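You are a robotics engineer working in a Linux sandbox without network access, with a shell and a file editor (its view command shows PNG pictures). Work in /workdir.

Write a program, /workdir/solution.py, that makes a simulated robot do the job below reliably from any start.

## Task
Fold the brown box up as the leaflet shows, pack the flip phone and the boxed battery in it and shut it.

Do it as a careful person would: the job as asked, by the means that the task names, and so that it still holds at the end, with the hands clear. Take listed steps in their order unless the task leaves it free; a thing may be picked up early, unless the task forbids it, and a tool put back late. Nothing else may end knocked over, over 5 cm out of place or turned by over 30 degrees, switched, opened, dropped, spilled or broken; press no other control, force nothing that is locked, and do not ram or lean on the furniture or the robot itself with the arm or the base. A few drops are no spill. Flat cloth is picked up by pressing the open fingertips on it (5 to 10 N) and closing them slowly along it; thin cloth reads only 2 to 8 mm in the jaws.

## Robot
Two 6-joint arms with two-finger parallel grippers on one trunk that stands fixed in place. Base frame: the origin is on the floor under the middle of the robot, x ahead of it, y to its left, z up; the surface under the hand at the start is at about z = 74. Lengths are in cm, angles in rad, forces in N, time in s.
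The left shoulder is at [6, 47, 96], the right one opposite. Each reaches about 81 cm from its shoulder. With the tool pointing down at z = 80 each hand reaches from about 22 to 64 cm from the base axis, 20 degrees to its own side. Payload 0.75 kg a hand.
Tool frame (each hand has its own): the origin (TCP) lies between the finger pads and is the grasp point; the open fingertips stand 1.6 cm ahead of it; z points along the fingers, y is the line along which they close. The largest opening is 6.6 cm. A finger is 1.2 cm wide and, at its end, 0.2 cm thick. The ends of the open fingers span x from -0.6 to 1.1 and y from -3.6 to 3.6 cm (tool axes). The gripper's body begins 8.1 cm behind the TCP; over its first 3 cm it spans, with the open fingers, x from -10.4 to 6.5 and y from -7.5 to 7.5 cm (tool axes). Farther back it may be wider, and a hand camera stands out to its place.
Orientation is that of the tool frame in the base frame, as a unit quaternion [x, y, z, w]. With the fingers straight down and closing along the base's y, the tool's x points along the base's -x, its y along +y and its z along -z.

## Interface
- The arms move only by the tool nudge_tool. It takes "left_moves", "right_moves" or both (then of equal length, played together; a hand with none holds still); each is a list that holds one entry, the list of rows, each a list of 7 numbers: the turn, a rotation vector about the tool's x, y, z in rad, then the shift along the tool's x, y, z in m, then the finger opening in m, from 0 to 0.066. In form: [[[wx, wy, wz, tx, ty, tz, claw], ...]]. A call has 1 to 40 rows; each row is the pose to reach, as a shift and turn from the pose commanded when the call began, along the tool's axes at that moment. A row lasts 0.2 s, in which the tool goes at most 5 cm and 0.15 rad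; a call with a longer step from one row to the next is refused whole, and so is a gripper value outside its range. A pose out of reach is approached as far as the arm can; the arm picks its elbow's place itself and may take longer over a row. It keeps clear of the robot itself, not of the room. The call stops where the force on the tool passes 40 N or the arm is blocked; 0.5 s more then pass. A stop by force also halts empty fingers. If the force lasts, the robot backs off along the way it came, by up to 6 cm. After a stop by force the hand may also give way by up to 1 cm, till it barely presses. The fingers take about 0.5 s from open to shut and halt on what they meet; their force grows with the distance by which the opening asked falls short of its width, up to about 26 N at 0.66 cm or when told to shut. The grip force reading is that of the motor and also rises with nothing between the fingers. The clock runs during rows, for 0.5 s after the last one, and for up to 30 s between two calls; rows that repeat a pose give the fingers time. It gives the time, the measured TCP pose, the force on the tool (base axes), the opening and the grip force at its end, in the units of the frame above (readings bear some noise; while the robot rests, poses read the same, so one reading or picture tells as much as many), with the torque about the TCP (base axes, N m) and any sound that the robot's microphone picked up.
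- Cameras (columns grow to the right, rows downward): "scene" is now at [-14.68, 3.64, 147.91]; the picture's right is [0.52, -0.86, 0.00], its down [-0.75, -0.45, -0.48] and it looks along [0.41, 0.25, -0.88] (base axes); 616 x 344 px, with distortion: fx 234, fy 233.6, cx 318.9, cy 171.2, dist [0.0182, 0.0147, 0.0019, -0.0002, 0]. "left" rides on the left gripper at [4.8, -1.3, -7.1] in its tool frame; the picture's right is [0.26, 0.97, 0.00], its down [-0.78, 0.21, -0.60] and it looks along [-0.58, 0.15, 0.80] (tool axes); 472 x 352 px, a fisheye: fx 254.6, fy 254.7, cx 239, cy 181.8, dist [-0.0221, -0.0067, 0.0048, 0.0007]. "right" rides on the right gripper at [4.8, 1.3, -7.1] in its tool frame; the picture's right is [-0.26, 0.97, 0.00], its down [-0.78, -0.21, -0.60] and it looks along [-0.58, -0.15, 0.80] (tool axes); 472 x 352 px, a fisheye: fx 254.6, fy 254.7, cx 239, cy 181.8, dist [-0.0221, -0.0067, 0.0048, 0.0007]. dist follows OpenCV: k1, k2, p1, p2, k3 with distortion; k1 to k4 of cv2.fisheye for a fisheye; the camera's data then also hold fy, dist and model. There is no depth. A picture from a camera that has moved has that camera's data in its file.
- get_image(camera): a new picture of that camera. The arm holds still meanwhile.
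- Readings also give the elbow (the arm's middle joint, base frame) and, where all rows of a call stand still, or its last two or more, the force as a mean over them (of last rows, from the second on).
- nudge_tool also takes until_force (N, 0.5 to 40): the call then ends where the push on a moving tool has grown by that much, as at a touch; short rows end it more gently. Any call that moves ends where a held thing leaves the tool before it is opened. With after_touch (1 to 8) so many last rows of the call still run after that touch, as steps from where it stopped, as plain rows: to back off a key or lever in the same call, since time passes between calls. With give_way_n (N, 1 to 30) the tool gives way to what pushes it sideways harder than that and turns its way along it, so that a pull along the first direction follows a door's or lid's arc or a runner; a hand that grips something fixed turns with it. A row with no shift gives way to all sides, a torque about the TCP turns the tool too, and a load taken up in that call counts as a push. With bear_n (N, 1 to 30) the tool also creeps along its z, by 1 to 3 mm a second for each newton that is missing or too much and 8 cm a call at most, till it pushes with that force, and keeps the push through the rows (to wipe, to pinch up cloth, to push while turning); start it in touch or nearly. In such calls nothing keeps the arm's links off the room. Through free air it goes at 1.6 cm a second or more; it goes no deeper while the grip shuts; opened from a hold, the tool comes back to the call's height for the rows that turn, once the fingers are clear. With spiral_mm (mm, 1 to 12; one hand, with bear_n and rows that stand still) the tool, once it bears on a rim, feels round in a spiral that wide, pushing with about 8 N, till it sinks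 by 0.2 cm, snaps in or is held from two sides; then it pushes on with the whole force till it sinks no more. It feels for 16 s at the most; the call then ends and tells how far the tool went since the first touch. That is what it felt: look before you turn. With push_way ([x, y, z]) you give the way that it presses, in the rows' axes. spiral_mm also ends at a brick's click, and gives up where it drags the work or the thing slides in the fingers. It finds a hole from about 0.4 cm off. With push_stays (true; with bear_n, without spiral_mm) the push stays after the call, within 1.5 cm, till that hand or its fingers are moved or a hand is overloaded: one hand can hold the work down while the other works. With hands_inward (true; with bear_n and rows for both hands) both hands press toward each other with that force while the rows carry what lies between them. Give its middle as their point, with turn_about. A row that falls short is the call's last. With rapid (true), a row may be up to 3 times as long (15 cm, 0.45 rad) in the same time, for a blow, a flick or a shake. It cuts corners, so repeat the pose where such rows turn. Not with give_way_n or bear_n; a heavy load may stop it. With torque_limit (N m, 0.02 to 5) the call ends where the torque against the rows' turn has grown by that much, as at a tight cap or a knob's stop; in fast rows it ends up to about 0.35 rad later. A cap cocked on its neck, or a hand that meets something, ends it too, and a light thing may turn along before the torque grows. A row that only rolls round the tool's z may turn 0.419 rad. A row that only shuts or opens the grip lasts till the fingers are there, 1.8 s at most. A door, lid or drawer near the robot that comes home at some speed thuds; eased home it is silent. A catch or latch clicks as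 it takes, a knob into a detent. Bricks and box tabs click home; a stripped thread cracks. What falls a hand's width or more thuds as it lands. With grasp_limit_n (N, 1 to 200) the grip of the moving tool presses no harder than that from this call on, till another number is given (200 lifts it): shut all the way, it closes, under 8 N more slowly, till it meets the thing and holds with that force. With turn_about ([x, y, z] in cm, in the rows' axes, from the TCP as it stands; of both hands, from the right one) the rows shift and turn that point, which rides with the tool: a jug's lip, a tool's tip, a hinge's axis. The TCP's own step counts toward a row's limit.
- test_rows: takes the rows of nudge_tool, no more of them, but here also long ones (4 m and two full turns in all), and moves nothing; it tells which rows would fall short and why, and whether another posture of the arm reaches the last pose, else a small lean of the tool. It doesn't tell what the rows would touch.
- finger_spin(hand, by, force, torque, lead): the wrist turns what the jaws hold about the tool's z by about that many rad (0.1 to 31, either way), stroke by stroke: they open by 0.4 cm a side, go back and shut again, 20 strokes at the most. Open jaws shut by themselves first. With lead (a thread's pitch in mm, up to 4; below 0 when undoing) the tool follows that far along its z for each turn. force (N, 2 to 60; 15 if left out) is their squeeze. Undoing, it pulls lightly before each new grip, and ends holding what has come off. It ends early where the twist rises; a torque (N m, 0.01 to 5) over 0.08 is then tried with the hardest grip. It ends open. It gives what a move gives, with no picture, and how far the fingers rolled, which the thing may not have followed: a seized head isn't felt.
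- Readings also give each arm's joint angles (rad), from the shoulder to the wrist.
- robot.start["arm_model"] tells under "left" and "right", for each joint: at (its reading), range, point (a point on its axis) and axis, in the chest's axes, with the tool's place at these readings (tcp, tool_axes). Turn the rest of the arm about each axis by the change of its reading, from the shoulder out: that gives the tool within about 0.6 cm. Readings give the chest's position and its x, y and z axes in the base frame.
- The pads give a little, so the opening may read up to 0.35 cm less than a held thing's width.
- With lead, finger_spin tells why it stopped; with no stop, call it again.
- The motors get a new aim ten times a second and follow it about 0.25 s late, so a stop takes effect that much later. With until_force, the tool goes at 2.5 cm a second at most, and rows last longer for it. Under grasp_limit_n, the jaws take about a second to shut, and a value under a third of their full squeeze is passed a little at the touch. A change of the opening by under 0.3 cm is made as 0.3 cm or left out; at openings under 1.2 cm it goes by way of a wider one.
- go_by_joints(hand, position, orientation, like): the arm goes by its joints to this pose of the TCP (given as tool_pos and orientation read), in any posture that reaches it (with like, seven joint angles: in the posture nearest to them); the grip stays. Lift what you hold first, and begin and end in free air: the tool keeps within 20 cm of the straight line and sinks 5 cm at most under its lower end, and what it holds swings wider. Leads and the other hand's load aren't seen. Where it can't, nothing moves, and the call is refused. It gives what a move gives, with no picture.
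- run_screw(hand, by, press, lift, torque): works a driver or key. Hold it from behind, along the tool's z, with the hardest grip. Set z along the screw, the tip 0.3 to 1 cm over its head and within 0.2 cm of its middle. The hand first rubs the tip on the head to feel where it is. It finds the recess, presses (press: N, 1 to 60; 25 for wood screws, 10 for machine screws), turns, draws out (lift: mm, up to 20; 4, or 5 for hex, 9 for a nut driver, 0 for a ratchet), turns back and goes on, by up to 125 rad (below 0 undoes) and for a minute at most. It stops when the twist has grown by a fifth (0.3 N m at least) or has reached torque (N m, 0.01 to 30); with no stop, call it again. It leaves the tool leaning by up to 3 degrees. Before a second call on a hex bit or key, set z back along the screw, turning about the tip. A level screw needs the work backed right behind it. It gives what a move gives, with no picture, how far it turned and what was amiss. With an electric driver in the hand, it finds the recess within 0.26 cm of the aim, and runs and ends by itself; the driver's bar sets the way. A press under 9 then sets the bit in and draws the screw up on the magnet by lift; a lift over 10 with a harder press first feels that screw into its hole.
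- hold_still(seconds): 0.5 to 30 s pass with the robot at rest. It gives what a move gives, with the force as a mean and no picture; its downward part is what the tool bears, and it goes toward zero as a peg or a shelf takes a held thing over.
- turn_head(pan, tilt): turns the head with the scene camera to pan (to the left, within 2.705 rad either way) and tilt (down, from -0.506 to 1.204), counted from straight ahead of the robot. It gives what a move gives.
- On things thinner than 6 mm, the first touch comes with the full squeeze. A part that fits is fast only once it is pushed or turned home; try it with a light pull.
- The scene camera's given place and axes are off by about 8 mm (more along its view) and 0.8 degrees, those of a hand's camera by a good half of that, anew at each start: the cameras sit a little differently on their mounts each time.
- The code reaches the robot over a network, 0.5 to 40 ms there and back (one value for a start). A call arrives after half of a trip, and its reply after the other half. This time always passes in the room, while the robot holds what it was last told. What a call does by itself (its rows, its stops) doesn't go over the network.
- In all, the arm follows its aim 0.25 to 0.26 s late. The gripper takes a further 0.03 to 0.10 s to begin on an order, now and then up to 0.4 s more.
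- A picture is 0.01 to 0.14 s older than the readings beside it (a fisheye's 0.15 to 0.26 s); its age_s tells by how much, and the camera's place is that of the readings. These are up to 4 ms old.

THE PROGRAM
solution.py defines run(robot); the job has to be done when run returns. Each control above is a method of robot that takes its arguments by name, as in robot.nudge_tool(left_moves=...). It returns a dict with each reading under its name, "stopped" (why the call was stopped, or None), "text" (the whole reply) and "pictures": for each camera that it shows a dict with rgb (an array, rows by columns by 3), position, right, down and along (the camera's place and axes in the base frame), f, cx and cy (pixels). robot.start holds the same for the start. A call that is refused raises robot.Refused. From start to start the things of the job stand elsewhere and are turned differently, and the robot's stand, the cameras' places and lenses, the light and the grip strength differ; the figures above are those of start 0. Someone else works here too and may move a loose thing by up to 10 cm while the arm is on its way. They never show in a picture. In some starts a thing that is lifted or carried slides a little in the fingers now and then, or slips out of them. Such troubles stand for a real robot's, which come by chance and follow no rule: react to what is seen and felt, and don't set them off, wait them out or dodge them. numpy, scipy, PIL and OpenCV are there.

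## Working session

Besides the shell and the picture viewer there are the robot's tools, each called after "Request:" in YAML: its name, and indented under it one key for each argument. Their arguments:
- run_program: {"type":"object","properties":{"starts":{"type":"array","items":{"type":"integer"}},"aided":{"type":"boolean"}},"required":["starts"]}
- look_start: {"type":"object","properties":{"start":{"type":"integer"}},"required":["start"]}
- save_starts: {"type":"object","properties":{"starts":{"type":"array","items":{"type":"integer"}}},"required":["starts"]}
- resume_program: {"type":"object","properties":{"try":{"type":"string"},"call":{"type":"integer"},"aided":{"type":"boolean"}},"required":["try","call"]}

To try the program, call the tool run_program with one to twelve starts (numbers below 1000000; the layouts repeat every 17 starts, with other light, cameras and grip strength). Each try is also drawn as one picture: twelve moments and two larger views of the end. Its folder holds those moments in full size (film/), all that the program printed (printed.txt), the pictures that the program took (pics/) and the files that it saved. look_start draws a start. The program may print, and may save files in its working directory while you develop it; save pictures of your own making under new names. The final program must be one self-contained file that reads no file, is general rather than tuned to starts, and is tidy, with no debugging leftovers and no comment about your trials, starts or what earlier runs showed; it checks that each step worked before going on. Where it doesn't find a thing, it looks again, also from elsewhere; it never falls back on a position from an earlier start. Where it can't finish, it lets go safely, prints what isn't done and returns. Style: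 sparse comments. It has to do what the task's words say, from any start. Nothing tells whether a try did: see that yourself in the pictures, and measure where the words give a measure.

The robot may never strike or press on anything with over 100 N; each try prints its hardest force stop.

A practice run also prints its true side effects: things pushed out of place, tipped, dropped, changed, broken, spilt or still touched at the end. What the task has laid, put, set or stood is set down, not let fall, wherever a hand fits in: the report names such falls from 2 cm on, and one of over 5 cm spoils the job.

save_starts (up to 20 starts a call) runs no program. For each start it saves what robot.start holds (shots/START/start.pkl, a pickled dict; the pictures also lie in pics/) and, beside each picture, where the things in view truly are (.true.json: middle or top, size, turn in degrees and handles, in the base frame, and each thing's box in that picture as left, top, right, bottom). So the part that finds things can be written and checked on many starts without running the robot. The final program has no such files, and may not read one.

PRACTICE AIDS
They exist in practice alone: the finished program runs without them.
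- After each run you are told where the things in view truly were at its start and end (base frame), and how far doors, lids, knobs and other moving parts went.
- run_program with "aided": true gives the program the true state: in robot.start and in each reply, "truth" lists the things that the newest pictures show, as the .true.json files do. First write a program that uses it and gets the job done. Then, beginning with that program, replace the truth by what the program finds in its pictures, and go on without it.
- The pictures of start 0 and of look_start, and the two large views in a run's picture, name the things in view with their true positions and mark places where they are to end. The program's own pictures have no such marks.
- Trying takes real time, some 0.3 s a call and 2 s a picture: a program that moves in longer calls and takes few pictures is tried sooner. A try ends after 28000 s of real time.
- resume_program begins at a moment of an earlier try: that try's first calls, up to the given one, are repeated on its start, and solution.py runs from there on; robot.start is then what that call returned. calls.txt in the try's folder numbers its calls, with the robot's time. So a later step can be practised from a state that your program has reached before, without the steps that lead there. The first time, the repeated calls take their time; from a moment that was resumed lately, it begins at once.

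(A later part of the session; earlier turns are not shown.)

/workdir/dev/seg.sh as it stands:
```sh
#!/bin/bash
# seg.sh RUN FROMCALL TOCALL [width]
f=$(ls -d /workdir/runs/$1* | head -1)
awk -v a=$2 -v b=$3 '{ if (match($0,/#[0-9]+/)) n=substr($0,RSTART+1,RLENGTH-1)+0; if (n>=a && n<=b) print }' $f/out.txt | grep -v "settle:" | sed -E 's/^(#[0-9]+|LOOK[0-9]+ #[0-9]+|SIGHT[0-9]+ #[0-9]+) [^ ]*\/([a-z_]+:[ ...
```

```bash
cd /workdir && for r in 2 3 8 10 12; do echo == $r; grep -B2 -A1 "passed its limit" runs/044_start$r/out.txt | grep -v "^RESFAIL\|^--\|^TROUBLE" | sed -E 's/^(#[0-9]+) [^ ]*\/([a-z_]+:[0-9]+) /\1 \2 /; s/ +/ /g' | cut -c1-130; done; grep -l "jaws missed" runs/044_*/out.txt
```

```text
== 2
#407 pinch_try:1786 l [17.8 0. 0.2] e [ 0.1 0. -0.1] g6.60 F [-2. 0. 17.] 
#408 pinch_try:1788 l [18. 0.1 0.2] e [ 0.2 0.1 -0.1] g5.75 F [-4. 9. 20.] 
 ! #409 stopped in row 2 (left hand): the force on the tool passed its limit at 40 N (the readings are from after the stop); the c
#409 pinch_try:1790 l [21.1 -0.2 1.7] e [0. 0. 0.] g5.00 F [1. 0. 3.] lf=2 box[38.2 -0.3 75. ]
#410 withdraw:1635 l [21.2 -0.3 1.7] e [ 0.1 -0. -0. ] g6.19 F [-7. 6. 3.] box[38.1 -0.6 75. ]
== 3
#170 bend:1149 l [1.4 6.4 0.2] e [-0.1 0.2 -0.1] g2.12 F [-0. 12. 27.] lfe=-5 ls=137 lbe=-5
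#171 bend:1152 l [1.4 6.6 0.4] e [-0.1 0.4 0.1] g1.59 F [ 4. 6. 21.] lfe=-28 ls=147 lbe=-28
 ! #173 stopped in row 2 (left hand): the force on the tool passed its limit at 40 N (the readings are from after the stop); the c
#173 bend:1156 l [1.7 6.5 2.4] e [0. 0. 0.] g2.67 F [-2. 2. 4.] lfe=-22 ls=121 lbe=-22 box[35. 18.7 -9. ]
#174 withdraw:1635 l [1.8 6.7 2.7] e [0.1 0.2 0.3] g3.77 F [ 3. -1. 4.] ls=104 box[35. 18.4 -9. ]
#552 settle:207 l [21.2 -0.5 2.3] e [ 0. 0.1 -0.4] g6.61 F [ 6. -4. -4.] 
#553 pinch_try:1786 l [17.9 0.2 0.3] e [ 0.1 0.2 -0.1] g6.61 F [-3. -2. 28.] 
 ! #554 stopped in row 4 (left hand): the force on the tool passed its limit at 40 N (the readings are from after the stop); the c
#554 pinch_try:1788 l [20.2 -0.5 1.7] e [0. 0. 0.] g5.71 F [ 0. -0. 1.] box[37.7 1.3 75. ]
#555 withdraw:1635 l [20.5 -0.4 1.8] e [0.3 0. 0. ] g6.61 F [-4. 1. 1.] 
#565 settle:207 l [21.2 -0.4 2.6] e [ 0.1 -0.1 -0.1] g6.61 F [-0. 0. -3.] 
#566 pinch_try:1786 l [17.8 -0.2 0.3] e [ 0.1 -0.2 -0. ] g6.61 F [ 7. -7. 18.] 
 ! #567 stopped in row 3 (left hand): the force on the tool passed its limit at 40 N (the readings are from after the stop); the c
#567 pinch_try:1788 l [20.6 -0.2 1.7] e [0. 0. 0.] g5.51 F [ 1. -2. 2.] box[37.6 0.8 75. ]
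#568 withdraw:1635 l [20.3 -0.3 1.7] e [-0.3 -0.1 -0. ] g6.61 F [-6. 4. 3.] box[37.5 0.6 75. ]
== 8
#421 settle:207 l [21.1 -0.8 2.6] e [-0.1 -0.2 0. ] g6.58 F [-7. 4. 2.] 
#422 pinch_try:1786 l [18. -0.4 0.4] e [ 0.2 -0.4 -0. ] g6.61 F [ 2. -6. 22.] 
 ! #423 stopped in row 3 (left hand): the force on the tool passed its limit at 40 N (the readings are from after the stop); the c
#423 pinch_try:1788 l [20.9 -0.9 1.7] e [0. 0. 0.] g5.65 F [-2. 1. 1.] 
#424 withdraw:1635 l [21.1 -1.1 1.8] e [ 0.1 -0.2 0.1] g6.61 F [-4. 3. 2.] 
#462 pinch_try:1785 l [17.7 -0. 1.2] e [-0. -0. -0.] g6.58 F [1. 0. 2.] 
#463 pinch_try:1786 l [17.8 0.1 0.2] e [ 0. 0.1 -0.1] g6.61 F [ 4. -4. 16.] 
 ! #464 stopped in row 3 (left hand): the force on the tool passed its limit at 40 N (the readings are from after the stop); the c
#464 pinch_try:1788 l [19.9 -0. 1.7] e [0. 0. 0.] g5.45 F [-1. -1. 1.] box[38.3 0. 79. ]
#465 withdraw:1635 l [19.8 -0.3 1.8] e [-0.2 -0.2 0.1] g6.61 F [-6. 5. 3.] 
== 10
#161 settle:207 l [ 1.4 -10.6 2.3] e [-0. 0.2 -0.4] g6.60 F [ 6. -11. -5.] 
#162 pinch_try:1786 l [ 1.3 -7.3 0.3] e [-0.2 0.1 -0.1] g6.60 F [ 4. -2. 22.] 
 ! #163 stopped in row 2 (left hand): the force on the tool passed its limit at 40 N (the readings are from after the stop); the c
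#163 pinch_try:1788 l [ 1.2 -10.7 1.9] e [0. 0. 0.] g5.48 F [ 2. -2. 1.] 
#164 withdraw:1635 l [ 1.3 -10.7 1.9] e [ 0. -0. -0.] g6.60 F [ 4. -5. 1.] box[31.6 13.3 8. ]
== 12
#306 pinch_try:1785 l [17.9 -0. 1.3] e [ 0.1 -0. 0. ] g6.57 F [ 3. -1. 2.] 
#307 pinch_try:1786 l [17.8 -0. 0.3] e [ 0.1 -0. -0. ] g6.59 F [ 2. -6. 23.] 
 ! #308 stopped in row 4 (left hand): the force on the tool passed its limit at 40 N (the readings are from after the stop); the c
#308 pinch_try:1788 l [20.7 -0.6 1.7] e [0. 0. 0.] g6.17 F [-4. -1. 6.] box[38.2 0.6 78. ]
#309 withdraw:1635 l [20.8 -0.8 1.7] e [ 0. -0.2 -0. ] g6.59 F [-0. 0. 2.] box[38.3 0.4 77. ]
runs/044_start10/out.txt
```

```bash
cd /workdir && for r in 2 3 5 8 10 12; do echo == $r; awk '/MARK fold_ls.0/{p=1} /pinch_try/{p=0} p' runs/044_start$r/out.txt | grep "bend:1152\|bend:1141\|^LOOK.*bend:1159" | sed -E 's/^(#[0-9]+|LOOK[0-9]+ #[0-9]+) [^ ]*\/([a-z_]+:[0-9]+) /\1 \2 /; s/ +/ /g; s/l \[.*\] e \[[^]]*\]//; s/ok \[[^]]*\] dpose \[[^]]*\]//' | cut -c1-110; done; dev/seg.sh 044_start10 36 66 150
```

```text
== 2
#91 bend:1141  g4.01 F [-0. 6. 15.] ls=13
LOOK14 #94 bend:1159  ls=13(+0.0)
#98 bend:1141  g4.93 F [-3. 8. 26.] ls=69
LOOK15 #101 bend:1159  ls=34(+1.3)
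#106 bend:1152  g1.05 F [ 4. -1. 21.] lbe=-14 ls=143 lfe=-14
LOOK16 #110 bend:1159  lbe=-8(+0.4) ls=87(-0.5) lfe=-8(+3.0)
#119 bend:1152  g1.90 F [ 5. 1. 22.] lbe=-26 ls=148 lfe=-25 box[34.8 9.1 13. ]
LOOK18 #123 bend:1159  lbe=-34(+31.6)FIXED ls=93(-0.2) lfe=-34(+34.4)FIXED
== 3
#101 bend:1141  g3.94 F [ 2. 4. 17.] 
LOOK15 #104 bend:1159  ls=0(-0.1)
#110 bend:1141  g3.74 F [ 2. 3. 16.] 
LOOK16 #113 bend:1159  ls=0(+0.0)
#118 bend:1141  g4.21 F [ 0. 5. 19.] box[ 35.6 17.2 -14. ]
LOOK17 #121 bend:1159  ls=1(+0.3)
#126 bend:1141  g3.74 F [ 1. 4. 18.] 
LOOK18 #129 bend:1159  ls=1(+0.5)
#135 bend:1141  g4.03 F [ 2. 3. 18.] box[ 35.2 18. -13. ]
LOOK19 #138 bend:1159  ls=1(+0.0)
#144 bend:1141  g3.74 F [ 1. 5. 18.] ls=5
LOOK20 #147 bend:1159  ls=5(+0.4)
#153 bend:1141  g5.31 F [-3. 9. 26.] ls=49 box[35.2 18.4 -9. ]
LOOK21 #156 bend:1159  ls=21(+1.5)
#161 bend:1141  g3.45 F [ 0. 7. 23.] ls=100
LOOK22 #164 bend:1159  ls=50(+0.5)
#171 bend:1152  g1.59 F [ 4. 6. 21.] lfe=-28 ls=147 lbe=-28
== 5
#81 bend:1141  g3.98 F [ 3. 4. 18.] 
LOOK15 #84 bend:1159  ls=0(+0.2)
#90 bend:1141  g3.60 F [-3. 4. 22.] 
LOOK16 #93 bend:1159  ls=1(+0.2)
#99 bend:1141  g5.46 F [-5. 10. 28.] ls=46 box[38. 17. -6.]
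LOOK17 #102 bend:1159  ls=20(+2.4)
#106 bend:1141  g3.43 F [ 0. 8. 23.] ls=99
LOOK18 #109 bend:1159  ls=50(+0.4)
#115 bend:1152  g1.77 F [ 6. 2. 23.] ls=147 lfe=-29 lbe=-29
LOOK19 #119 bend:1159  ls=90(-1.1) lfe=-24(+18.7)FIXED lbe=-24(+20.6)FIXED
== 8
#73 bend:1141  g4.44 F [-4. 5. 18.] ls=38 box[34.6 15. 33. ]
LOOK14 #76 bend:1159  ls=18(+1.8)
#80 bend:1141  g4.52 F [-6. 9. 27.] ls=78
LOOK15 #83 bend:1159  ls=39(+1.5)
#89 bend:1152  g1.10 F [ 2. 4. 20.] lbe=-4 ls=139 lfe=-4 box[34.3 15.2 33. ]
LOOK16 #93 bend:1159  lbe=-4(-0.8) ls=86(+0.3) lfe=-4(+1.0)
#100 bend:1152  g1.86 F [ 2. 1. 16.] lbe=-27 ls=148 lfe=-27
LOOK17 #104 bend:1159  lbe=-30(+23.3)FIXED ls=92(-0.4) lfe=-30(+26.4)FIXED
== 10
#97 bend:1141  g3.84 F [-2. 5. 17.] 
LOOK16 #100 bend:1159  ls=0(+0.1)
#104 bend:1141  g3.94 F [-1. 6. 17.] box[ 38.4 17.3 -12. ]
LOOK17 #107 bend:1159  ls=1(+0.5)
#113 bend:1141  g4.98 F [ 2. 4. 19.] ls=42 box[ 38.6 17.1 -10. ]
LOOK18 #116 bend:1159  ls=18(+2.2)
#122 bend:1141  g4.62 F [ 1. 9. 25.] ls=73
LOOK19 #125 bend:1159  ls=36(+2.5)
#130 bend:1152  g1.28 F [ 4. 1. 22.] lfe=-10 ls=142 lbe=-11
LOOK20 #134 bend:1159  lfe=-10(+2.0) ls=86(-1.3) lbe=-10(+0.7)
#139 bend:1152  g2.02 F [ 5. 0. 21.] lfe=-29 ls=149 lbe=-29
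LOOK21 #143 bend:1159  lfe=-37(+36.2)FIXED ls=94(-0.6) lbe=-37(+33.8)FIXED
== 12
#70 bend:1141  g3.78 F [-1. 3. 18.] ls=3
LOOK14 #73 bend:1159  ls=3(-0.0)
#79 bend:1141  g5.23 F [-5. 9. 25.] ls=44 box[36.2 17.2 -9. ]
LOOK15 #82 bend:1159  ls=19(+1.4)
#88 bend:1141  g4.68 F [-1. 8. 27.] ls=77
LOOK16 #91 bend:1159  ls=38(+1.0)
#96 bend:1152  g1.45 F [ 3. 3. 24.] lfe=-19 ls=144 lbe=-19
LOOK17 #100 bend:1159  lfe=-17(+14.0)FIXED ls=89(-1.0) lbe=-17(+13.7)FIXED
#36 travel:224 r [0.3 -25 14.3] e [0.1 0.1 0 ] g6.60 F [6 6 -3] 
LOOK11 #38 survey:999 ok [0.97 1 ] dpose [0.2 0.4 0.3]
#39 travel:224 r [-2.7 -17.9 14.5] e [-0.1 -0.2 -0 ] g6.60 F [-5 -9 0] 
LOOK12 #41 survey:999 ok [0.96 1 ] dpose [0.2 0.4 0.3]
#42 travel:224 r [-0.2 -42.1 19 ] e [-0.2 0.2 0.2] g6.60 F [4 6 -1] 
MARK clear_table.0 42 t=52
SIGHT0 #43 find:1376 boxed battery [50.1 -13.5 74 ] 234 0.51 err [0.32 0.45 0 ] -2
SIGHT1 #44 find:1376 boxed battery [50.1 -13.5 74 ] 234 0.49 err [0.32 0.45 0 ] -2
#45 travel:224 r [15.8 -29.7 8.6] e [0.1 -0.1 0.1] g6.60 F [-11 -8 1] 
SIGHT2 #46 sight:1411 boxed battery [50 -13.4 74 ] 236 0.85 err [0.22 0.57 0 ] 0
SIGHT3 #48 sight:1411 boxed battery [50 -13.4 74 ] 236 0.85 err [0.22 0.6 0 ] 0
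#49 take:1440 r [15.6 -29.9 2.9] e [0.1 -0.2 0.1] g5.98 F [2 0 3] 
#51 take:1442 r [15.3 -30 -0.1] e [-0.1 -0.3 -0.4] g5.98 F [-6 -5 2] 
#52 take:1443 r [15.3 -29.5 1.5] e [-0.2 -0.1 -0.5] g0.00 F [-6 -5 1] 
TROUBLE #52 the jaws missed the boxed battery ['where:1743', 'clear_table:1483', 'set_aside:1474', 'take:1445']
#53 withdraw:1635 r [15.1 -29.1 1.6] e [-0.2 0.5 0.1] g1.20 F [-10 -8 2] 
#54 withdraw:1636 r [15.2 -28.9 9.5] e [-0.2 0.6 0 ] g1.20 F [1 0 -4] 
#55 travel:215 r [15.2 -28.8 11.9] e [-0.1 0.8 -0.1] g1.20 F [1 -1 -4] 
#56 travel:224 r [-0.2 -41.8 19.3] e [-0.2 0.5 0.5] g6.56 F [5 5 1] 
LOOK13 #57 recover:1658 ok [1] dpose [0.2 0.4 0.3]
MARK clear_table.1 57 t=68
SIGHT4 #58 find:1376 boxed battery [50.2 -19.8 74 ] 242 0.64 err [0.34 0.54 0 ] -1
SIGHT5 #59 find:1376 boxed battery [50.2 -19.9 74 ] 242 0.65 err [0.34 0.42 0 ] -1
#60 travel:224 r [17.3 -35.1 8.8] e [-0 0.5 0.3] g6.56 F [-9 -5 1] 
SIGHT6 #61 sight:1411 boxed battery [50.2 -19.6 74 ] 244 0.83 err [0.33 0.66 0 ] 1
SIGHT7 #63 sight:1411 boxed battery [50.2 -19.7 74 ] 242 0.84 err [0.32 0.57 0 ] -1
#64 take:1440 r [17.3 -35.5 3 ] e [0.1 0.3 0.2] g5.96 F [1 0 3] 
```

```bash
cd /workdir
dev/seg.sh 043_start2 420 469 135; echo; dev/seg.sh 043_start4 358 407 135
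```

```text
#421 raise_front_wall:1280 r [-15.1 -0.1 4.8] e [-0.1 -0.1 -0.2] g6.60 F [6 5 -5] fw=41 wt=10 iw=12
LOOK62 #423 raise_front_wall:1283 ok [1 0.96] dpose [0.4 0.3 0.2] fw=41(+3.5) wt=10(-8.9)FIXED
MARK roll_hem.0 423 t=655
#424 roll_hem:1303 r [-10.6 -0.3 6.1] e [-0.2 -0.3 -0 ] g4.79 F [-4 -4 2] fw=49
#425 roll_hem:1308 r [-7.3 -0 7.9] e [0.2 -0 0.1] g4.05 F [-1 -2 -5] fw=71 wt=12 iw=13 box[38.1 2.9 85 ]
#426 roll_hem:1308 r [-5.2 0.3 8 ] e [0.4 0.3 0.1] g5.03 F [-6 -6 3] fw=84
#427 roll_hem:1308 r [-3.8 0.3 7.7] e [0.4 0.3 0.2] g6.05 F [-5 -6 5] fw=91 wt=18 iw=20
#428 roll_hem:1308 r [-2.9 0.3 7 ] e [0.3 0.3 0.2] g6.05 F [-4 -4 7] wt=27 iw=26 lfe=91
#429 roll_hem:1310 r [-2.6 0 4.3] e [-0.2 0 -0.3] g4.01 F [-6 -6 6] rs=86 rfe=97 wt=69 iw=29 lfe=96
#430 roll_hem:1312 l [12.5 -0.2 9.8] e [-0 -0.1 -0.2] g2.04 F [7 -5 -4] wt=71
 ! #431 stopped in row 3 (right hand): the held thing left the tool; the commanded pose is now the measured one
#432 roll_hem:1316 r [-3.7 -0.1 4.4] e [-0.5 -0.1 -0.5] g2.92 F [5 6 -0] rs=88 rfe=89 fw=81 wt=82 iw=23 ls=88 lfe=89 box[38.1 3.1 85 ]
 ! #433 stopped in row 3 (right hand): the held thing left the tool; the commanded pose is now the measured one
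#434 roll_hem:1316 r [-4.6 -0.1 4.8] e [-0.4 -0.1 -0.2] g1.84 F [5 6 2] fw=80 wt=72 iw=18 ls=90 box[38.2 3.6 86 ]
#435 roll_hem:1316 r [-4.7 -0.2 4.4] e [-0.5 -0.2 -0.1] g1.87 F [-6 -7 14] rs=90 fw=78 wt=91
#436 roll_hem:1316 r [-4.3 -0.3 4.4] e [-0.1 -0.3 0.5] g1.63 F [-6 -7 17] rfe=95 fw=82 iw=20 lfe=95
#437 roll_hem:1316 r [-4 -0.4 4.3] e [0.2 -0.4 1.3] g1.56 F [-8 -9 21] rs=92 rfe=97 fw=84 ls=92 lfe=96 box[38.3 3.8 86 ]
#438 roll_hem:1316 r [-2.1 -1 3.3] e [0.7 -1 2.1] g2.99 F [-3 -4 13] rfe=92 wt=87 iw=42 lfe=92 box[38.6 4.1 86 ]
MARK seat_hem.0 438 t=676
#439 seat_hem:1322 r [-2.5 -0.7 1.8] e [0.3 -0.7 0.6] g2.86 F [5 6 -0] rfe=90 fw=88 wt=98 iw=46 lfe=90 box[38.3 3.6 85 ]
 ! #440 stopped in row 2 (right hand): the held thing left the tool; the commanded pose is now the measured one
 ! #441 stopped in row 3 (right hand): the held thing left the tool; the commanded pose is now the measured one
#442 seat_hem:1322 r [-3.2 -0.5 1.8] e [0.3 -0.5 0.6] g2.14 F [7 11 1] iw=58
#443 seat_hem:1322 r [-3.7 -0.4 1.8] e [0.4 -0.4 0.6] g1.90 F [8 12 1] wt=95 iw=63 box[38.1 3.4 85 ]
#444 seat_hem:1324 r [-4.3 -0.4 1.8] e [0.5 -0.4 0.6] g1.73 F [6 12 0] rs=89 wt=88 iw=74 box[38 3.2 85 ]
#445 seat_hem:1324 r [-4.3 -0.4 1.9] e [0.5 -0.4 1.1] g1.73 F [-0 1 31] 
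#446 seat_hem:1324 r [-4.3 -0.3 1.7] e [0.5 -0.3 0.9] g1.97 F [-8 -15 26] rfe=92 fw=91 wt=81 iw=81 lfe=93
#447 seat_hem:1324 r [-4.7 -0.4 1.4] e [0.1 -0.4 0.6] g0.82 F [4 8 18] rfe=90 wt=76 iw=105 ls=90 lfe=90 TILT1
 ! #448 heard: click, click
#448 seat_hem:1324 r [-4.5 -0.4 1.3] e [0.3 -0.4 0.5] g1.05 F [-7 -12 23] wt=80 iw=101 box[38.2 3.6 85 ]
#449 seat_hem:1324 r [-4.6 -0.4 1.2] e [0.2 -0.4 0.4] g0.82 F [7 10 15] box[38.1 3.4 85 ] TILT2
#450 seat_hem:1324 r [-4.6 -0.3 1.1] e [0.2 -0.3 0.3] g1.05 F [-6 -12 24] 
#451 seat_hem:1324 r [-4.6 -0.3 1 ] e [0.2 -0.3 0.2] g0.82 F [6 11 14] TILT1
#452 seat_hem:1324 r [-4.5 -0.3 0.9] e [0.3 -0.3 0.1] g1.05 F [-8 -14 21] 
#453 seat_hem:1324 r [-5 -0.2 0.8] e [-0.2 -0.2 -0.2] g0.82 F [7 12 -1] box[37.9 3 85 ]
#454 seat_hem:1325 r [-3.3 -0.4 1.3] e [-0.1 -0.4 0.1] g2.45 F [-6 -9 1] iw=98 box[37.9 3.2 85 ]
#455 seat_hem:1326 r [-4.6 -0.5 8 ] e [-0.2 -0.2 -0.3] g2.45 F [0 1 -4] 
LOOK63 #457 seat_hem:1332 ok [1 0.97] dpose [0.5 0.2 0.5] wt=81(+7.1) iw=98(-10.1)FIXED
#458 travel:224 r [-4.9 -0.2 8.1] e [-0.3 -0.2 -0.4] g6.60 F [8 13 -3] 
LOOK64 #460 approach:970 ok [1 0.96] dpose [0.5 0.2 0.4] wt=81(+7.1)
#461 seat_hem:1338 r [-5 -0.3 5.8] e [-0.1 -0.3 0.3] g6.60 F [1 1 3] 
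#464 seat_hem:1340 r [-4.8 0 4.5] e [0.1 0 0.1] g6.60 F [2 2 32] wt=91 iw=88
#465 seat_hem:1341 r [-5 0.1 6.2] e [-0.1 0.1 -0.7] g6.60 F [0 0 -4] 
LOOK65 #467 seat_hem:1343 ok [1 0.96] dpose [0.5 0.2 0.4] wt=91(-3.1) iw=88(+10.5)FIXED
#468 travel:215 r [-4.8 -0 11.3] e [-0.2 0 -0.7] g6.60 F [0 -1 -4] 
#469 travel:224 r [-25.8 4.3 18.7] e [-0.1 -0 -0.2] g6.60 F [4 5 -0] 
MARK fold_lid_flaps.0 469 t=712
MARK fold_rlW.0 469 t=712
MARK move_box.18 469 t=712

#359 raise_front_wall:1280 r [-15 0.1 4.7] e [0 0.1 -0.3] g6.61 F [4 5 -6] fw=40 wt=11 iw=9 box[37.8 3.5 86 ]
LOOK56 #361 raise_front_wall:1283 ok [0.91 0.97] dpose [0.6 -0.4 -0.3] fw=40(+1.9) wt=11(-4.0)
MARK roll_hem.0 361 t=565
#362 roll_hem:1303 r [-10.8 -0.3 5.8] e [0.1 -0.3 0.1] g4.20 F [-3 -2 2] fw=45
#363 roll_hem:1308 r [-7.1 0.1 7.8] e [0.4 0.1 0 ] g3.88 F [-1 -2 -5] fw=72 wt=14
#364 roll_hem:1308 r [-5.1 0.3 8.1] e [0.5 0.3 0.2] g5.04 F [-5 -7 4] fw=85 iw=11
#365 roll_hem:1308 r [-3.6 0.3 7.7] e [0.6 0.3 0.3] g6.05 F [-5 -7 6] lfe=91 fw=91 wt=21 iw=16
#366 roll_hem:1308 r [-2.8 0.3 7.1] e [0.5 0.3 0.3] g6.05 F [-2 -5 8] wt=30 iw=21
#367 roll_hem:1310 r [-2.5 0.2 4.4] e [-0.1 0.2 -0.2] g3.99 F [-5 -5 7] ls=87 lfe=97 rfe=96 wt=74 iw=23
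#368 roll_hem:1312 l [12.5 -0.2 9.8] e [-0 -0.2 -0.1] g2.03 F [6 -3 -4] wt=76
#369 roll_hem:1316 r [-3.5 0.2 4.4] e [-0.3 0.2 -0.5] g3.04 F [4 6 0] ls=89 lfe=89 rfe=89 rs=88 fw=86 wt=86 iw=16 box[37.6 3.7 87 ]
 ! #370 stopped in row 3 (right hand): the held thing left the tool; the commanded pose is now the measured one
#371 roll_hem:1316 r [-4.5 0.2 4.5] e [-0.3 0.2 -0.5] g1.78 F [2 4 2] fw=81 wt=90 iw=15 box[37.6 3.9 88 ]
#372 roll_hem:1316 r [-4.3 0.1 4.3] e [-0.1 0.1 -0.2] g1.78 F [-6 -7 14] lfe=91 rfe=91 rs=90 fw=84 wt=93
 ! #373 stopped in row 3 (right hand): the held thing left the tool; the commanded pose is now the measured one
#374 roll_hem:1316 r [-4.4 0.1 3.6] e [-0.2 0.1 -0.3] g1.71 F [2 5 7] ls=91 rfe=90 fw=88 wt=96 iw=46 box[37.6 3.5 88 ]
 ! #375 stopped in row 4 (right hand): the held thing left the tool; the commanded pose is now the measured one
#376 roll_hem:1316 r [-4.5 -0 3.1] e [-0.3 -0 0.1] g1.47 F [-7 -10 14] wt=98 iw=58
#377 roll_hem:1316 r [-3 -0.5 1.2] e [-0.2 -0.5 0 ] g2.76 F [-8 -11 6] iw=54 box[38 3.4 87 ]
MARK seat_hem.0 377 t=590
#378 seat_hem:1322 r [-2.9 -0.5 1.2] e [-0.1 -0.5 -0 ] g2.76 F [-0 -3 -2] box[38 3.6 87 ]
 ! #379 stopped in row 3 (right hand): the held thing left the tool; the commanded pose is now the measured one
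#380 seat_hem:1322 r [-3.4 -0.3 1.3] e [0.1 -0.3 0.1] g2.20 F [8 12 -1] iw=62 box[37.8 3.7 87 ]
#381 seat_hem:1322 r [-3.9 -0.3 1.4] e [0.2 -0.3 0.2] g1.85 F [3 4 0] wt=85 iw=78 TILT1
#382 seat_hem:1324 r [-4.7 -0.2 1.4] e [0.1 -0.2 0.2] g0.84 F [3 4 -1] fw=90 wt=71 iw=109 TILT1
#383 seat_hem:1324 r [-4.7 -0.2 1.4] e [0.1 -0.2 0.6] g0.84 F [-4 -3 26] wt=73
 ! #384 heard: click, click
#384 seat_hem:1324 r [-4.4 -0.4 1.1] e [0.4 -0.4 0.3] g1.05 F [-7 -13 23] wt=80 iw=100 box[38 4 87]
#385 seat_hem:1324 r [-4.5 -0.3 1.2] e [0.3 -0.3 0.4] g0.84 F [6 11 15] box[37.9 3.8 86 ] TILT1
#386 seat_hem:1324 r [-4.6 -0.3 1 ] e [0.2 -0.3 0.2] g1.08 F [-8 -16 24] 
#387 seat_hem:1324 r [-4.6 -0.3 1 ] e [0.2 -0.3 0.2] g0.84 F [8 12 14] TILT1
#388 seat_hem:1324 r [-4.7 -0.3 0.8] e [0.1 -0.3 -0 ] g1.08 F [-7 -14 22] 
#389 seat_hem:1324 r [-4.6 -0.2 0.8] e [0.1 -0.2 0 ] g0.84 F [7 11 14] TILT1
#390 seat_hem:1324 r [-4.5 -0.2 0.6] e [0.3 -0.2 -0.2] g1.08 F [-6 -12 20] wt=82 iw=99 box[37.9 4 86 ]
#391 seat_hem:1324 r [-4.9 -0 0.7] e [-0.1 -0 -0.3] g0.84 F [8 12 -3] box[37.7 3.5 87 ]
#392 seat_hem:1325 r [-3.2 -0.4 1.3] e [-0 -0.4 0.1] g2.52 F [-7 -13 2] box[37.7 3.7 87 ]
#393 seat_hem:1326 r [-4.5 -0.5 8 ] e [-0.1 -0.3 -0.3] g2.52 F [5 7 -3] 
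LOOK57 #395 seat_hem:1332 ok [0.98 0.98] dpose [0.6 -0.4 -0.9] wt=82(+7.9) iw=97(-7.7)
#396 travel:224 r [-4.9 0.1 8 ] e [-0.3 0.1 -0.5] g6.61 F [1 2 -3] 
LOOK58 #398 approach:970 ok [1 0.98] dpose [0.6 -0.4 -0.8] lfe=90(+2.8) wt=82(+7.9) iw=97(-7.6)
#399 seat_hem:1338 r [-4.9 -0.2 5.9] e [0 -0.2 0.5] g6.61 F [1 2 2] 
#402 seat_hem:1340 r [-4.8 -0 4.6] e [0.1 -0 0.2] g6.54 F [-3 -2 33] wt=90 iw=89
#403 seat_hem:1341 r [-4.9 0 6.4] e [-0 0 -0.5] g6.61 F [0 2 -5] 
LOOK59 #405 seat_hem:1343 ok [1 0.98] dpose [0.6 -0.4 -0.9] lfe=90(+3.1)
#406 travel:215 r [-4.8 0.1 11.3] e [-0.1 0 -0.6] g6.61 F [1 1 -4] 
#407 travel:224 r [-25.8 4.8 18.8] e [-0.1 0.2 -0 ] g6.61 F [5 5 -1] 
MARK fold_lid_flaps.0 407 t=626
MARK fold_rlW.0 407 t=626
MARK move_box.17 407 t=626
```

```bash
cd /workdir && dev/seg.sh 043_start7 384 410 150
```

```text
#384 raise_front_wall:1276 r [-6.6 -0.5 6.9] e [-0.5 -0.5 -0.1] g3.98 F [-5 -9 2] wt=18 iw=7 fw=76 ls=69 lfe=84
#386 raise_front_wall:1280 r [-15.3 0.1 4.8] e [-0.3 0.1 -0.2] g6.60 F [3 3 -5] wt=11 iw=3 fw=40 ls=74 lfe=69
LOOK59 #388 raise_front_wall:1283 ok [0.98 0.97] dpose [0.4 0.1 0.2] wt=11(-4.6) fw=40(+2.2) ls=74(+14.6)FIXED lfe=69(-9.3)FIXED
MARK roll_hem.0 388 t=604
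#389 roll_hem:1303 r [-11.2 -0.1 5.7] e [0.1 -0.1 0.2] g4.25 F [-5 -5 4] fw=45
#390 roll_hem:1308 r [-7.4 0.1 7.6] e [0.1 0.1 -0.1] g3.91 F [-0 -3 -5] wt=14 fw=73 ls=70 lfe=83
#391 roll_hem:1308 r [-5.3 0.5 8 ] e [0.4 0.5 0.2] g4.99 F [-4 -8 3] wt=15 iw=6 fw=87 lfe=88 box[37.6 3.1 84 ]
#392 roll_hem:1308 r [-4 0.5 7.6] e [0.2 0.5 0.1] g6.07 F [-5 -8 6] wt=24 iw=11 fw=91 ls=73 lfe=96
#393 roll_hem:1308 r [-3 0.5 6.8] e [0.3 0.5 0 ] g6.10 F [-4 -6 9] rfe=102 wt=38 iw=15 ls=77 lfe=98
#394 roll_hem:1310 r [-2.7 0.3 4 ] e [-0.4 0.3 -0.6] g4.03 F [-5 -4 6] rfe=93 rs=88 wt=85 iw=23 fw=89 ls=89 lfe=90
#395 roll_hem:1312 l [12.9 0.2 9.8] e [0.4 0.3 -0.2] g2.02 F [6 -3 -5] wt=89 iw=21
 ! #396 stopped in row 3 (right hand): the held thing left the tool; the commanded pose is now the measured one
#397 roll_hem:1316 r [-3.6 0.3 4.1] e [-0.5 0.3 -0.8] g2.95 F [-0 2 0] rfe=89 wt=94 iw=17 fw=86 box[37.6 2.9 85 ]
 ! #398 stopped in row 3 (right hand): the held thing left the tool; the commanded pose is now the measured one
#399 roll_hem:1316 r [-4.7 -0.3 4.8] e [-0.6 -0.3 -0.3] g1.92 F [2 3 1] wt=52 iw=10 fw=50 lfe=87 box[38.1 6.7 87 ]
#400 roll_hem:1316 r [-5.4 0.1 2.8] e [-1.2 0.1 -1.7] g1.92 F [-5 -6 4] fw=30 lfe=81 box[38.1 7.7 85 ]
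#401 roll_hem:1316 r [-5.5 0 2.1] e [-1.4 0 -1.8] g1.63 F [-5 -7 2] fw=37 ls=86
#402 roll_hem:1316 r [-5.3 -0.3 1.5] e [-1.1 -0.3 -1.5] g1.63 F [-7 -9 3] fw=43 box[38.1 7.9 85 ]
#403 roll_hem:1316 r [-3.2 -0.5 0.6] e [-0.4 -0.5 -0.6] g2.88 F [-7 -12 2] fw=48 box[38.5 10.5 85 ]
MARK seat_hem.0 403 t=624
#404 seat_hem:1322 r [-3 -0.3 0.7] e [-0.2 -0.3 -0.5] g2.88 F [2 0 -5] box[38.5 10.7 84 ]
#405 seat_hem:1322 r [-3.8 -0.1 0.4] e [-0.3 -0.1 -0.8] g2.18 F [8 13 -5] 
#406 seat_hem:1322 r [-4.5 -0.2 0.4] e [-0.4 -0.2 -0.8] g1.58 F [1 2 -4] 
#407 seat_hem:1324 r [-5.1 -0.3 0.5] e [-0.3 -0.3 -0.7] g0.00 F [6 12 -4] 
#408 seat_hem:1324 r [-5.3 -0.2 0.1] e [-0.5 -0.2 -0.7] g0.00 F [1 4 24] 
#409 seat_hem:1324 r [-5.4 -0.2 -0 ] e [-0.6 -0.2 -0.8] g0.00 F [-9 -16 22] wt=59 fw=45
#410 seat_hem:1324 r [-5.3 -0.2 0.1] e [-0.6 -0.2 -0.7] g0.00 F [5 8 12] wt=52
```

```bash
cd /workdir && dev/seg.sh 043_start2 863 999 145; echo; dev/seg.sh 043_start4 632 999 145
```

```text
#863 travel:224 l [37.4 3 23.4] e [-0.1 -0.4 0.6] g6.60 F [6 -3 1] 
MARK shut.0 863 t=1301
#864 travel:224 r [-6.2 -0.3 7.7] e [-0 -0 -0] g0.00 F [-7 -5 3] 
LOOK117 #866 approach:970 ok [0.99 0.93] dpose [0.6 0.3 0.3] wt=91(+2.9)
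#867 hold_hem:1535 r [-5.1 -0 5.5] e [0.1 -0 -0 ] g0.00 F [-4 -3 3] 
#868 hold_hem:1537 r [-5.1 -0.1 4.7] e [0.1 -0.1 0.1] g0.00 F [4 -0 24] 
#869 travel:224 l [15.6 -8.1 8.1] e [-0.4 0.3 0 ] g3.03 F [-8 5 1] wt=95 iw=84
#870 travel:226 l [15.6 -8.1 7.9] e [-0.5 0.3 0 ] g3.03 F [-6 4 2] 
LOOK118 #872 approach:970 ok [0.98 0.93] dpose [0.5 0.3 0.3] rfe=90(+6.4) iw=84(+2.5)
#873 lift_lid:1552 l [15.7 -8.1 6.1] e [-0.3 0.3 0 ] g3.03 F [-0 -0 3] 
#875 lift_lid:1554 l [16 -8.4 2.9] e [-0.1 0 0 ] g3.03 F [1 1 2] 
#876 lift_lid:1555 l [16 -8.4 2.9] e [-0.1 0 -0.1] g0.17 F [-0 -0 4] rlW=97
#877 lift_lid:1557 l [9.4 -8.8 10.4] e [1.3 -0.5 -0.2] g0.27 F [-13 20 1] bw=54 rlW=93 box[38.1 2.1 88 ]
#879 lift_lid:1559 l [13.6 -8.4 7.1] e [0 0 -0.4] g2.96 F [9 -9 -4] bw=23
#880 lift_lid:1560 l [13.5 -8.3 13.1] e [-0 0.1 -0.3] g2.96 F [-1 1 -4] 
LOOK119 #882 lift_lid:1562 ok [0.98 0.94] dpose [0.5 0.2 0.3] rfe=90(+5.6)
MARK swing_lid.0 882 t=1326
#883 travel:224 l [24.4 -0.3 12.2] e [-0.1 -0 0.1] g0.00 F [6 -2 -3] 
#884 travel:226 l [23.2 0 6.6] e [-0.1 0 0.1] g0.00 F [-1 -0 2] 
#885 swing_lid:1578 l [17.6 -0.2 2.3] e [-0.1 -0.2 -0 ] g0.00 F [-5 2 3] 
#886 swing_lid:1581 l [0.8 0.2 8.8] e [-0.5 0.2 1 ] g6.60 F [-7 8 10] bw=91 l=49
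#887 swing_lid:1586 r [-10.9 -0.4 12.8] e [0.1 -0 0 ] g0.00 F [-1 0 -4] rbe=92 lbe=92 l=51
#888 swing_lid:1587 l [1.4 0 7.1] e [0.2 0 -0.1] g6.60 F [-6 4 5] l=60
LOOK120 #890 swing_lid:1591 ok [1 0.95] dpose [0.6 0.3 0.3] rfe=90(+6.5) l=60(+1.7)
MARK tuck_flap.0 890 t=1343
#891 tuck_flap:1597 r [-6.2 0 9.7] e [0.1 0 0.2] g0.00 F [-5 -6 1] 
#893 tuck_flap:1599 r [-5.4 -0.1 8.5] e [0 -0.1 0.1] g0.00 F [-5 -4 2] 
#894 tuck_flap:1602 r [-4.6 0.1 7.3] e [0.2 0.1 0 ] g0.00 F [-4 -8 4] l=62 lf=93 box[37.9 2.2 88 ]
#894 tuck_flap:1602 l [1.1 0.3 7.1] e [-0.1 0.3 -0 ] g6.60 F [1 3 -4] l=62 lf=93 box[37.9 2.2 88 ]
#895 tuck_flap:1602 r [-3 1.2 6.7] e [1 1.2 -0 ] g0.00 F [-6 -12 3] bw=88 l=65 lf=135 box[37.6 2.1 88 ]
#895 tuck_flap:1602 l [0.5 0.7 7.3] e [-0.8 0.7 0.2] g6.60 F [-0 8 -4] bw=88 l=65 lf=135 box[37.6 2.1 88 ]
#896 tuck_flap:1602 r [-3.3 1.4 5.6] e [1 1.4 -0 ] g0.00 F [-1 -6 2] bw=91 lf=131
#896 tuck_flap:1602 l [0.1 0.7 7 ] e [-0.9 0.7 0.4] g6.60 F [-6 14 4] bw=91 lf=131
#897 tuck_flap:1602 r [-3.6 1.3 4.5] e [1 1.3 0 ] g0.00 F [1 -4 5] l=71 lf=126 box[37.6 1.9 88 ]
#897 tuck_flap:1602 l [-0.1 0.6 6.5] e [-0.8 0.6 0.6] g6.43 F [-7 17 6] l=71 lf=126 box[37.6 1.9 88 ]
#898 tuck_flap:1605 r [-8.7 -0.1 7.4] e [-0.1 0.2 -0.2] g0.00 F [6 6 -5] rbe=89 lbe=89 bw=87 l=89 lf=89
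#898 tuck_flap:1605 l [1 0.6 5 ] e [0.4 0.6 -0.7] g6.32 F [-0 -1 5] rbe=89 lbe=89 bw=87 l=89 lf=89
#899 tuck_flap:1608 l [0.9 0.3 4.3] e [0.7 0.3 -0.3] g6.29 F [-8 10 12] bw=91 l=93 lf=87 box[37.7 2.1 89 ]
#900 tuck_flap:1608 l [1 0.2 4.3] e [0.8 0.2 -0.3] g6.36 F [0 -1 22] 
#902 tuck_flap:1610 l [2.1 0.2 10.3] e [0.1 0.2 -0.3] g6.60 F [5 -6 -3] bw=87
LOOK121 #906 tuck_flap:1617 ok [0.98 1 0.93] dpose [0.6 0.2 0.4] l=93(-2.4)
#907 withdraw:1635 r [-8.9 -0.2 7.9] e [-0 -0.1 0.3] g1.19 F [6 5 -3] 
#908 withdraw:1636 r [-9 -0.3 16 ] e [-0.1 -0.1 0.4] g1.19 F [-0 1 -4] 
#909 travel:224 r [-24.5 6.2 19.2] e [-0.2 0.1 0.4] g6.60 F [5 3 -1] 
#910 travel:215 l [5.9 -0.4 13.1] e [-0 -0.1 0 ] g6.60 F [-0 1 -4] 
#911 travel:224 l [37.5 3.8 23.2] e [-0.1 0.1 0.3] g6.60 F [6 -3 1] 
END t=1384 {'rs': 90, 'rfe': 90, 'rbe': 89, 'fw': 89, 'wt': 94, 'llW': 97, 'iw': 85, 'lbe': 89, 'bw': 87, 'rlW': 94, 'ls': 90, 'l': 93, 'lfe': 90

#632 travel:224 l [36.7 2.8 23.2] e [-0.6 0.1 0.4] g6.61 F [5 -3 2] 
MARK shut.0 632 t=940
#633 travel:224 r [-6.1 -0.3 7.6] e [0.1 -0 -0.2] g0.00 F [-5 -5 4] 
LOOK85 #635 approach:970 ok [1 0.97] dpose [0.6 -0.3 -0.2]
#636 hold_hem:1535 r [-5 -0.2 5.4] e [0.1 -0.2 -0.1] g0.00 F [1 1 2] 
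#639 hold_hem:1537 r [-5.3 0.1 4.7] e [-0.1 0.1 0.1] g0.00 F [4 -1 21] 
#640 travel:224 l [16.3 -8.4 8 ] e [0.3 -0.2 -0.1] g3.01 F [-7 4 2] 
#641 travel:226 l [16.2 -8.4 7.9] e [0.2 -0.2 -0.1] g3.01 F [-2 2 2] 
LOOK86 #643 approach:970 ok [0.99 0.96] dpose [0.7 -0.3 -0.4] rfe=90(+5.1)
#644 lift_lid:1552 l [16.3 -8.3 6.2] e [0.2 -0.1 0.1] g3.01 F [1 0 2] 
#647 lift_lid:1554 l [16.1 -8.2 3 ] e [0.1 -0.1 0.1] g3.01 F [1 1 3] 
#648 lift_lid:1555 l [16.1 -8.2 2.9] e [0.1 -0 0 ] g0.17 F [-0 1 4] 
#649 lift_lid:1557 l [9.7 -9 10.4] e [1.7 -0.8 -0.2] g0.32 F [-10 19 2] bw=52 rlW=96 l=-2 box[37.7 2.8 89 ]
#651 lift_lid:1559 l [13.5 -8.1 7 ] e [-0.1 0.1 -0.4] g2.97 F [8 -8 -4] bw=22 rlW=99 box[37.5 2.9 90 ]
#652 lift_lid:1560 l [13.4 -8.1 13.3] e [-0.1 0.1 -0.2] g2.97 F [0 -1 -5] 
LOOK87 #654 lift_lid:1562 ok [0.98 0.95] dpose [0.6 -0.2 -0.2] rfe=91(+3.8) bw=22(+0.7)
MARK swing_lid.0 654 t=967
#655 travel:224 l [24.2 -0.4 12.6] e [-0.2 -0.1 0.3] g0.00 F [6 -2 -4] 
#656 travel:226 l [23.1 -0.1 6.9] e [-0.1 -0.1 0.1] g0.00 F [2 -1 4] 
#657 swing_lid:1578 l [17.6 -0.4 2.6] e [0 -0.4 0.1] g0.00 F [-4 3 3] l=-0
#658 swing_lid:1581 l [0.7 0.1 8.3] e [-0.7 0.1 0.5] g6.61 F [-4 5 4] bw=91 l=52
#659 swing_lid:1586 r [-11.2 -0.5 12.8] e [-0 -0.1 0.1] g0.00 F [0 0 -5] 
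#660 swing_lid:1587 l [1.3 0.1 6.8] e [0.2 0.1 -0.4] g6.61 F [-6 4 4] l=61
LOOK88 #662 swing_lid:1591 ok [0.79 0.94] dpose [0.9 -0.2 -0.4] rfe=90(+5.2) l=61(+3.2)
MARK tuck_flap.0 662 t=984
#663 tuck_flap:1597 r [-7 0 8.6] e [0.1 0 0.4] g0.00 F [-6 -5 2] 
#666 tuck_flap:1599 r [-6.2 -0.2 7 ] e [-0.2 -0.2 -0.1] g0.00 F [-6 -6 4] lf=71
#667 tuck_flap:1602 r [-4.5 0.4 7.1] e [0.3 0.4 -0.3] g0.00 F [-4 -8 2] l=63 lf=98
#667 tuck_flap:1602 l [1 0.3 6.9] e [-0.1 0.3 -0.3] g6.58 F [-3 6 1] l=63 lf=98
#668 tuck_flap:1602 r [-3.1 0.9 6.6] e [0.9 0.9 -0.1] g0.00 F [-5 -12 4] bw=88 l=66 lf=134 box[37.2 2.9 90 ]
#668 tuck_flap:1602 l [0.4 0.7 7.1] e [-0.9 0.7 0 ] g6.58 F [0 8 -4] bw=88 l=66 lf=134 box[37.2 2.9 90 ]
#669 tuck_flap:1602 r [-3.4 1.1 5.5] e [0.9 1.1 -0.1] g0.00 F [2 -4 4] l=69 lf=129
#669 tuck_flap:1602 l [0.1 0.7 6.7] e [-1 0.7 0.1] g6.61 F [-6 12 4] l=69 lf=129
#670 tuck_flap:1602 r [-3.7 1.3 4.3] e [0.9 1.3 -0.1] g0.00 F [1 -5 5] bw=91 l=74 lf=124
#670 tuck_flap:1602 l [-0.1 0.8 6.1] e [-0.8 0.8 0.2] g6.37 F [-8 15 6] bw=91 l=74 lf=124
#671 tuck_flap:1605 r [-8.7 -0 7.1] e [-0.1 0.2 -0.5] g0.00 F [5 6 -5] bw=87 l=89 lf=89 box[37.2 2.3 91 ]
#671 tuck_flap:1605 l [0.8 0.7 4.9] e [0.3 0.7 -0.8] g6.33 F [0 -3 5] bw=87 l=89 lf=89 box[37.2 2.3 91 ]
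#672 tuck_flap:1608 l [0.9 0.3 4.2] e [0.7 0.3 -0.4] g6.30 F [-8 9 14] rbe=92 bw=91 l=93 lf=87 box[37.6 2.7 91 ]
#673 tuck_flap:1608 l [1 0.3 4.3] e [0.8 0.3 -0.3] g6.37 F [0 -2 24] rbe=90
#675 tuck_flap:1610 l [2.2 0.2 10 ] e [0.2 0.2 -0.6] g6.61 F [6 -6 -3] bw=87
LOOK89 #679 tuck_flap:1617 ok [0.99 1 0.95] dpose [0.8 -0.3 -0.6] l=93(-3.1)
#680 withdraw:1635 r [-8.8 0.4 7.3] e [-0.2 0.2 0.1] g1.19 F [7 7 -5] lbe=90
#681 withdraw:1636 r [-8.9 0.1 15.4] e [-0.3 -0.1 0.1] g1.19 F [-0 1 -5] 
#682 travel:224 r [-24.6 6.6 19.2] e [-0.3 0 0.3] g6.61 F [6 6 -1] 
#683 travel:215 l [6.4 -0.3 13.3] e [0.1 -0.1 0.3] g6.61 F [-0 -0 -3] 
#684 travel:224 l [37.6 3.6 23.2] e [-0.1 0.4 0.4] g6.61 F [6 -3 0] 
END t=1026 {'ls': 91, 'lfe': 90, 'lbe': 90, 'rfe': 90, 'rs': 90, 'llW': 94, 'rbe': 89, 'fw': 89, 'wt': 90, 'iw': 89, 'bw': 87, 'rlW': 98, 'l': 93
```

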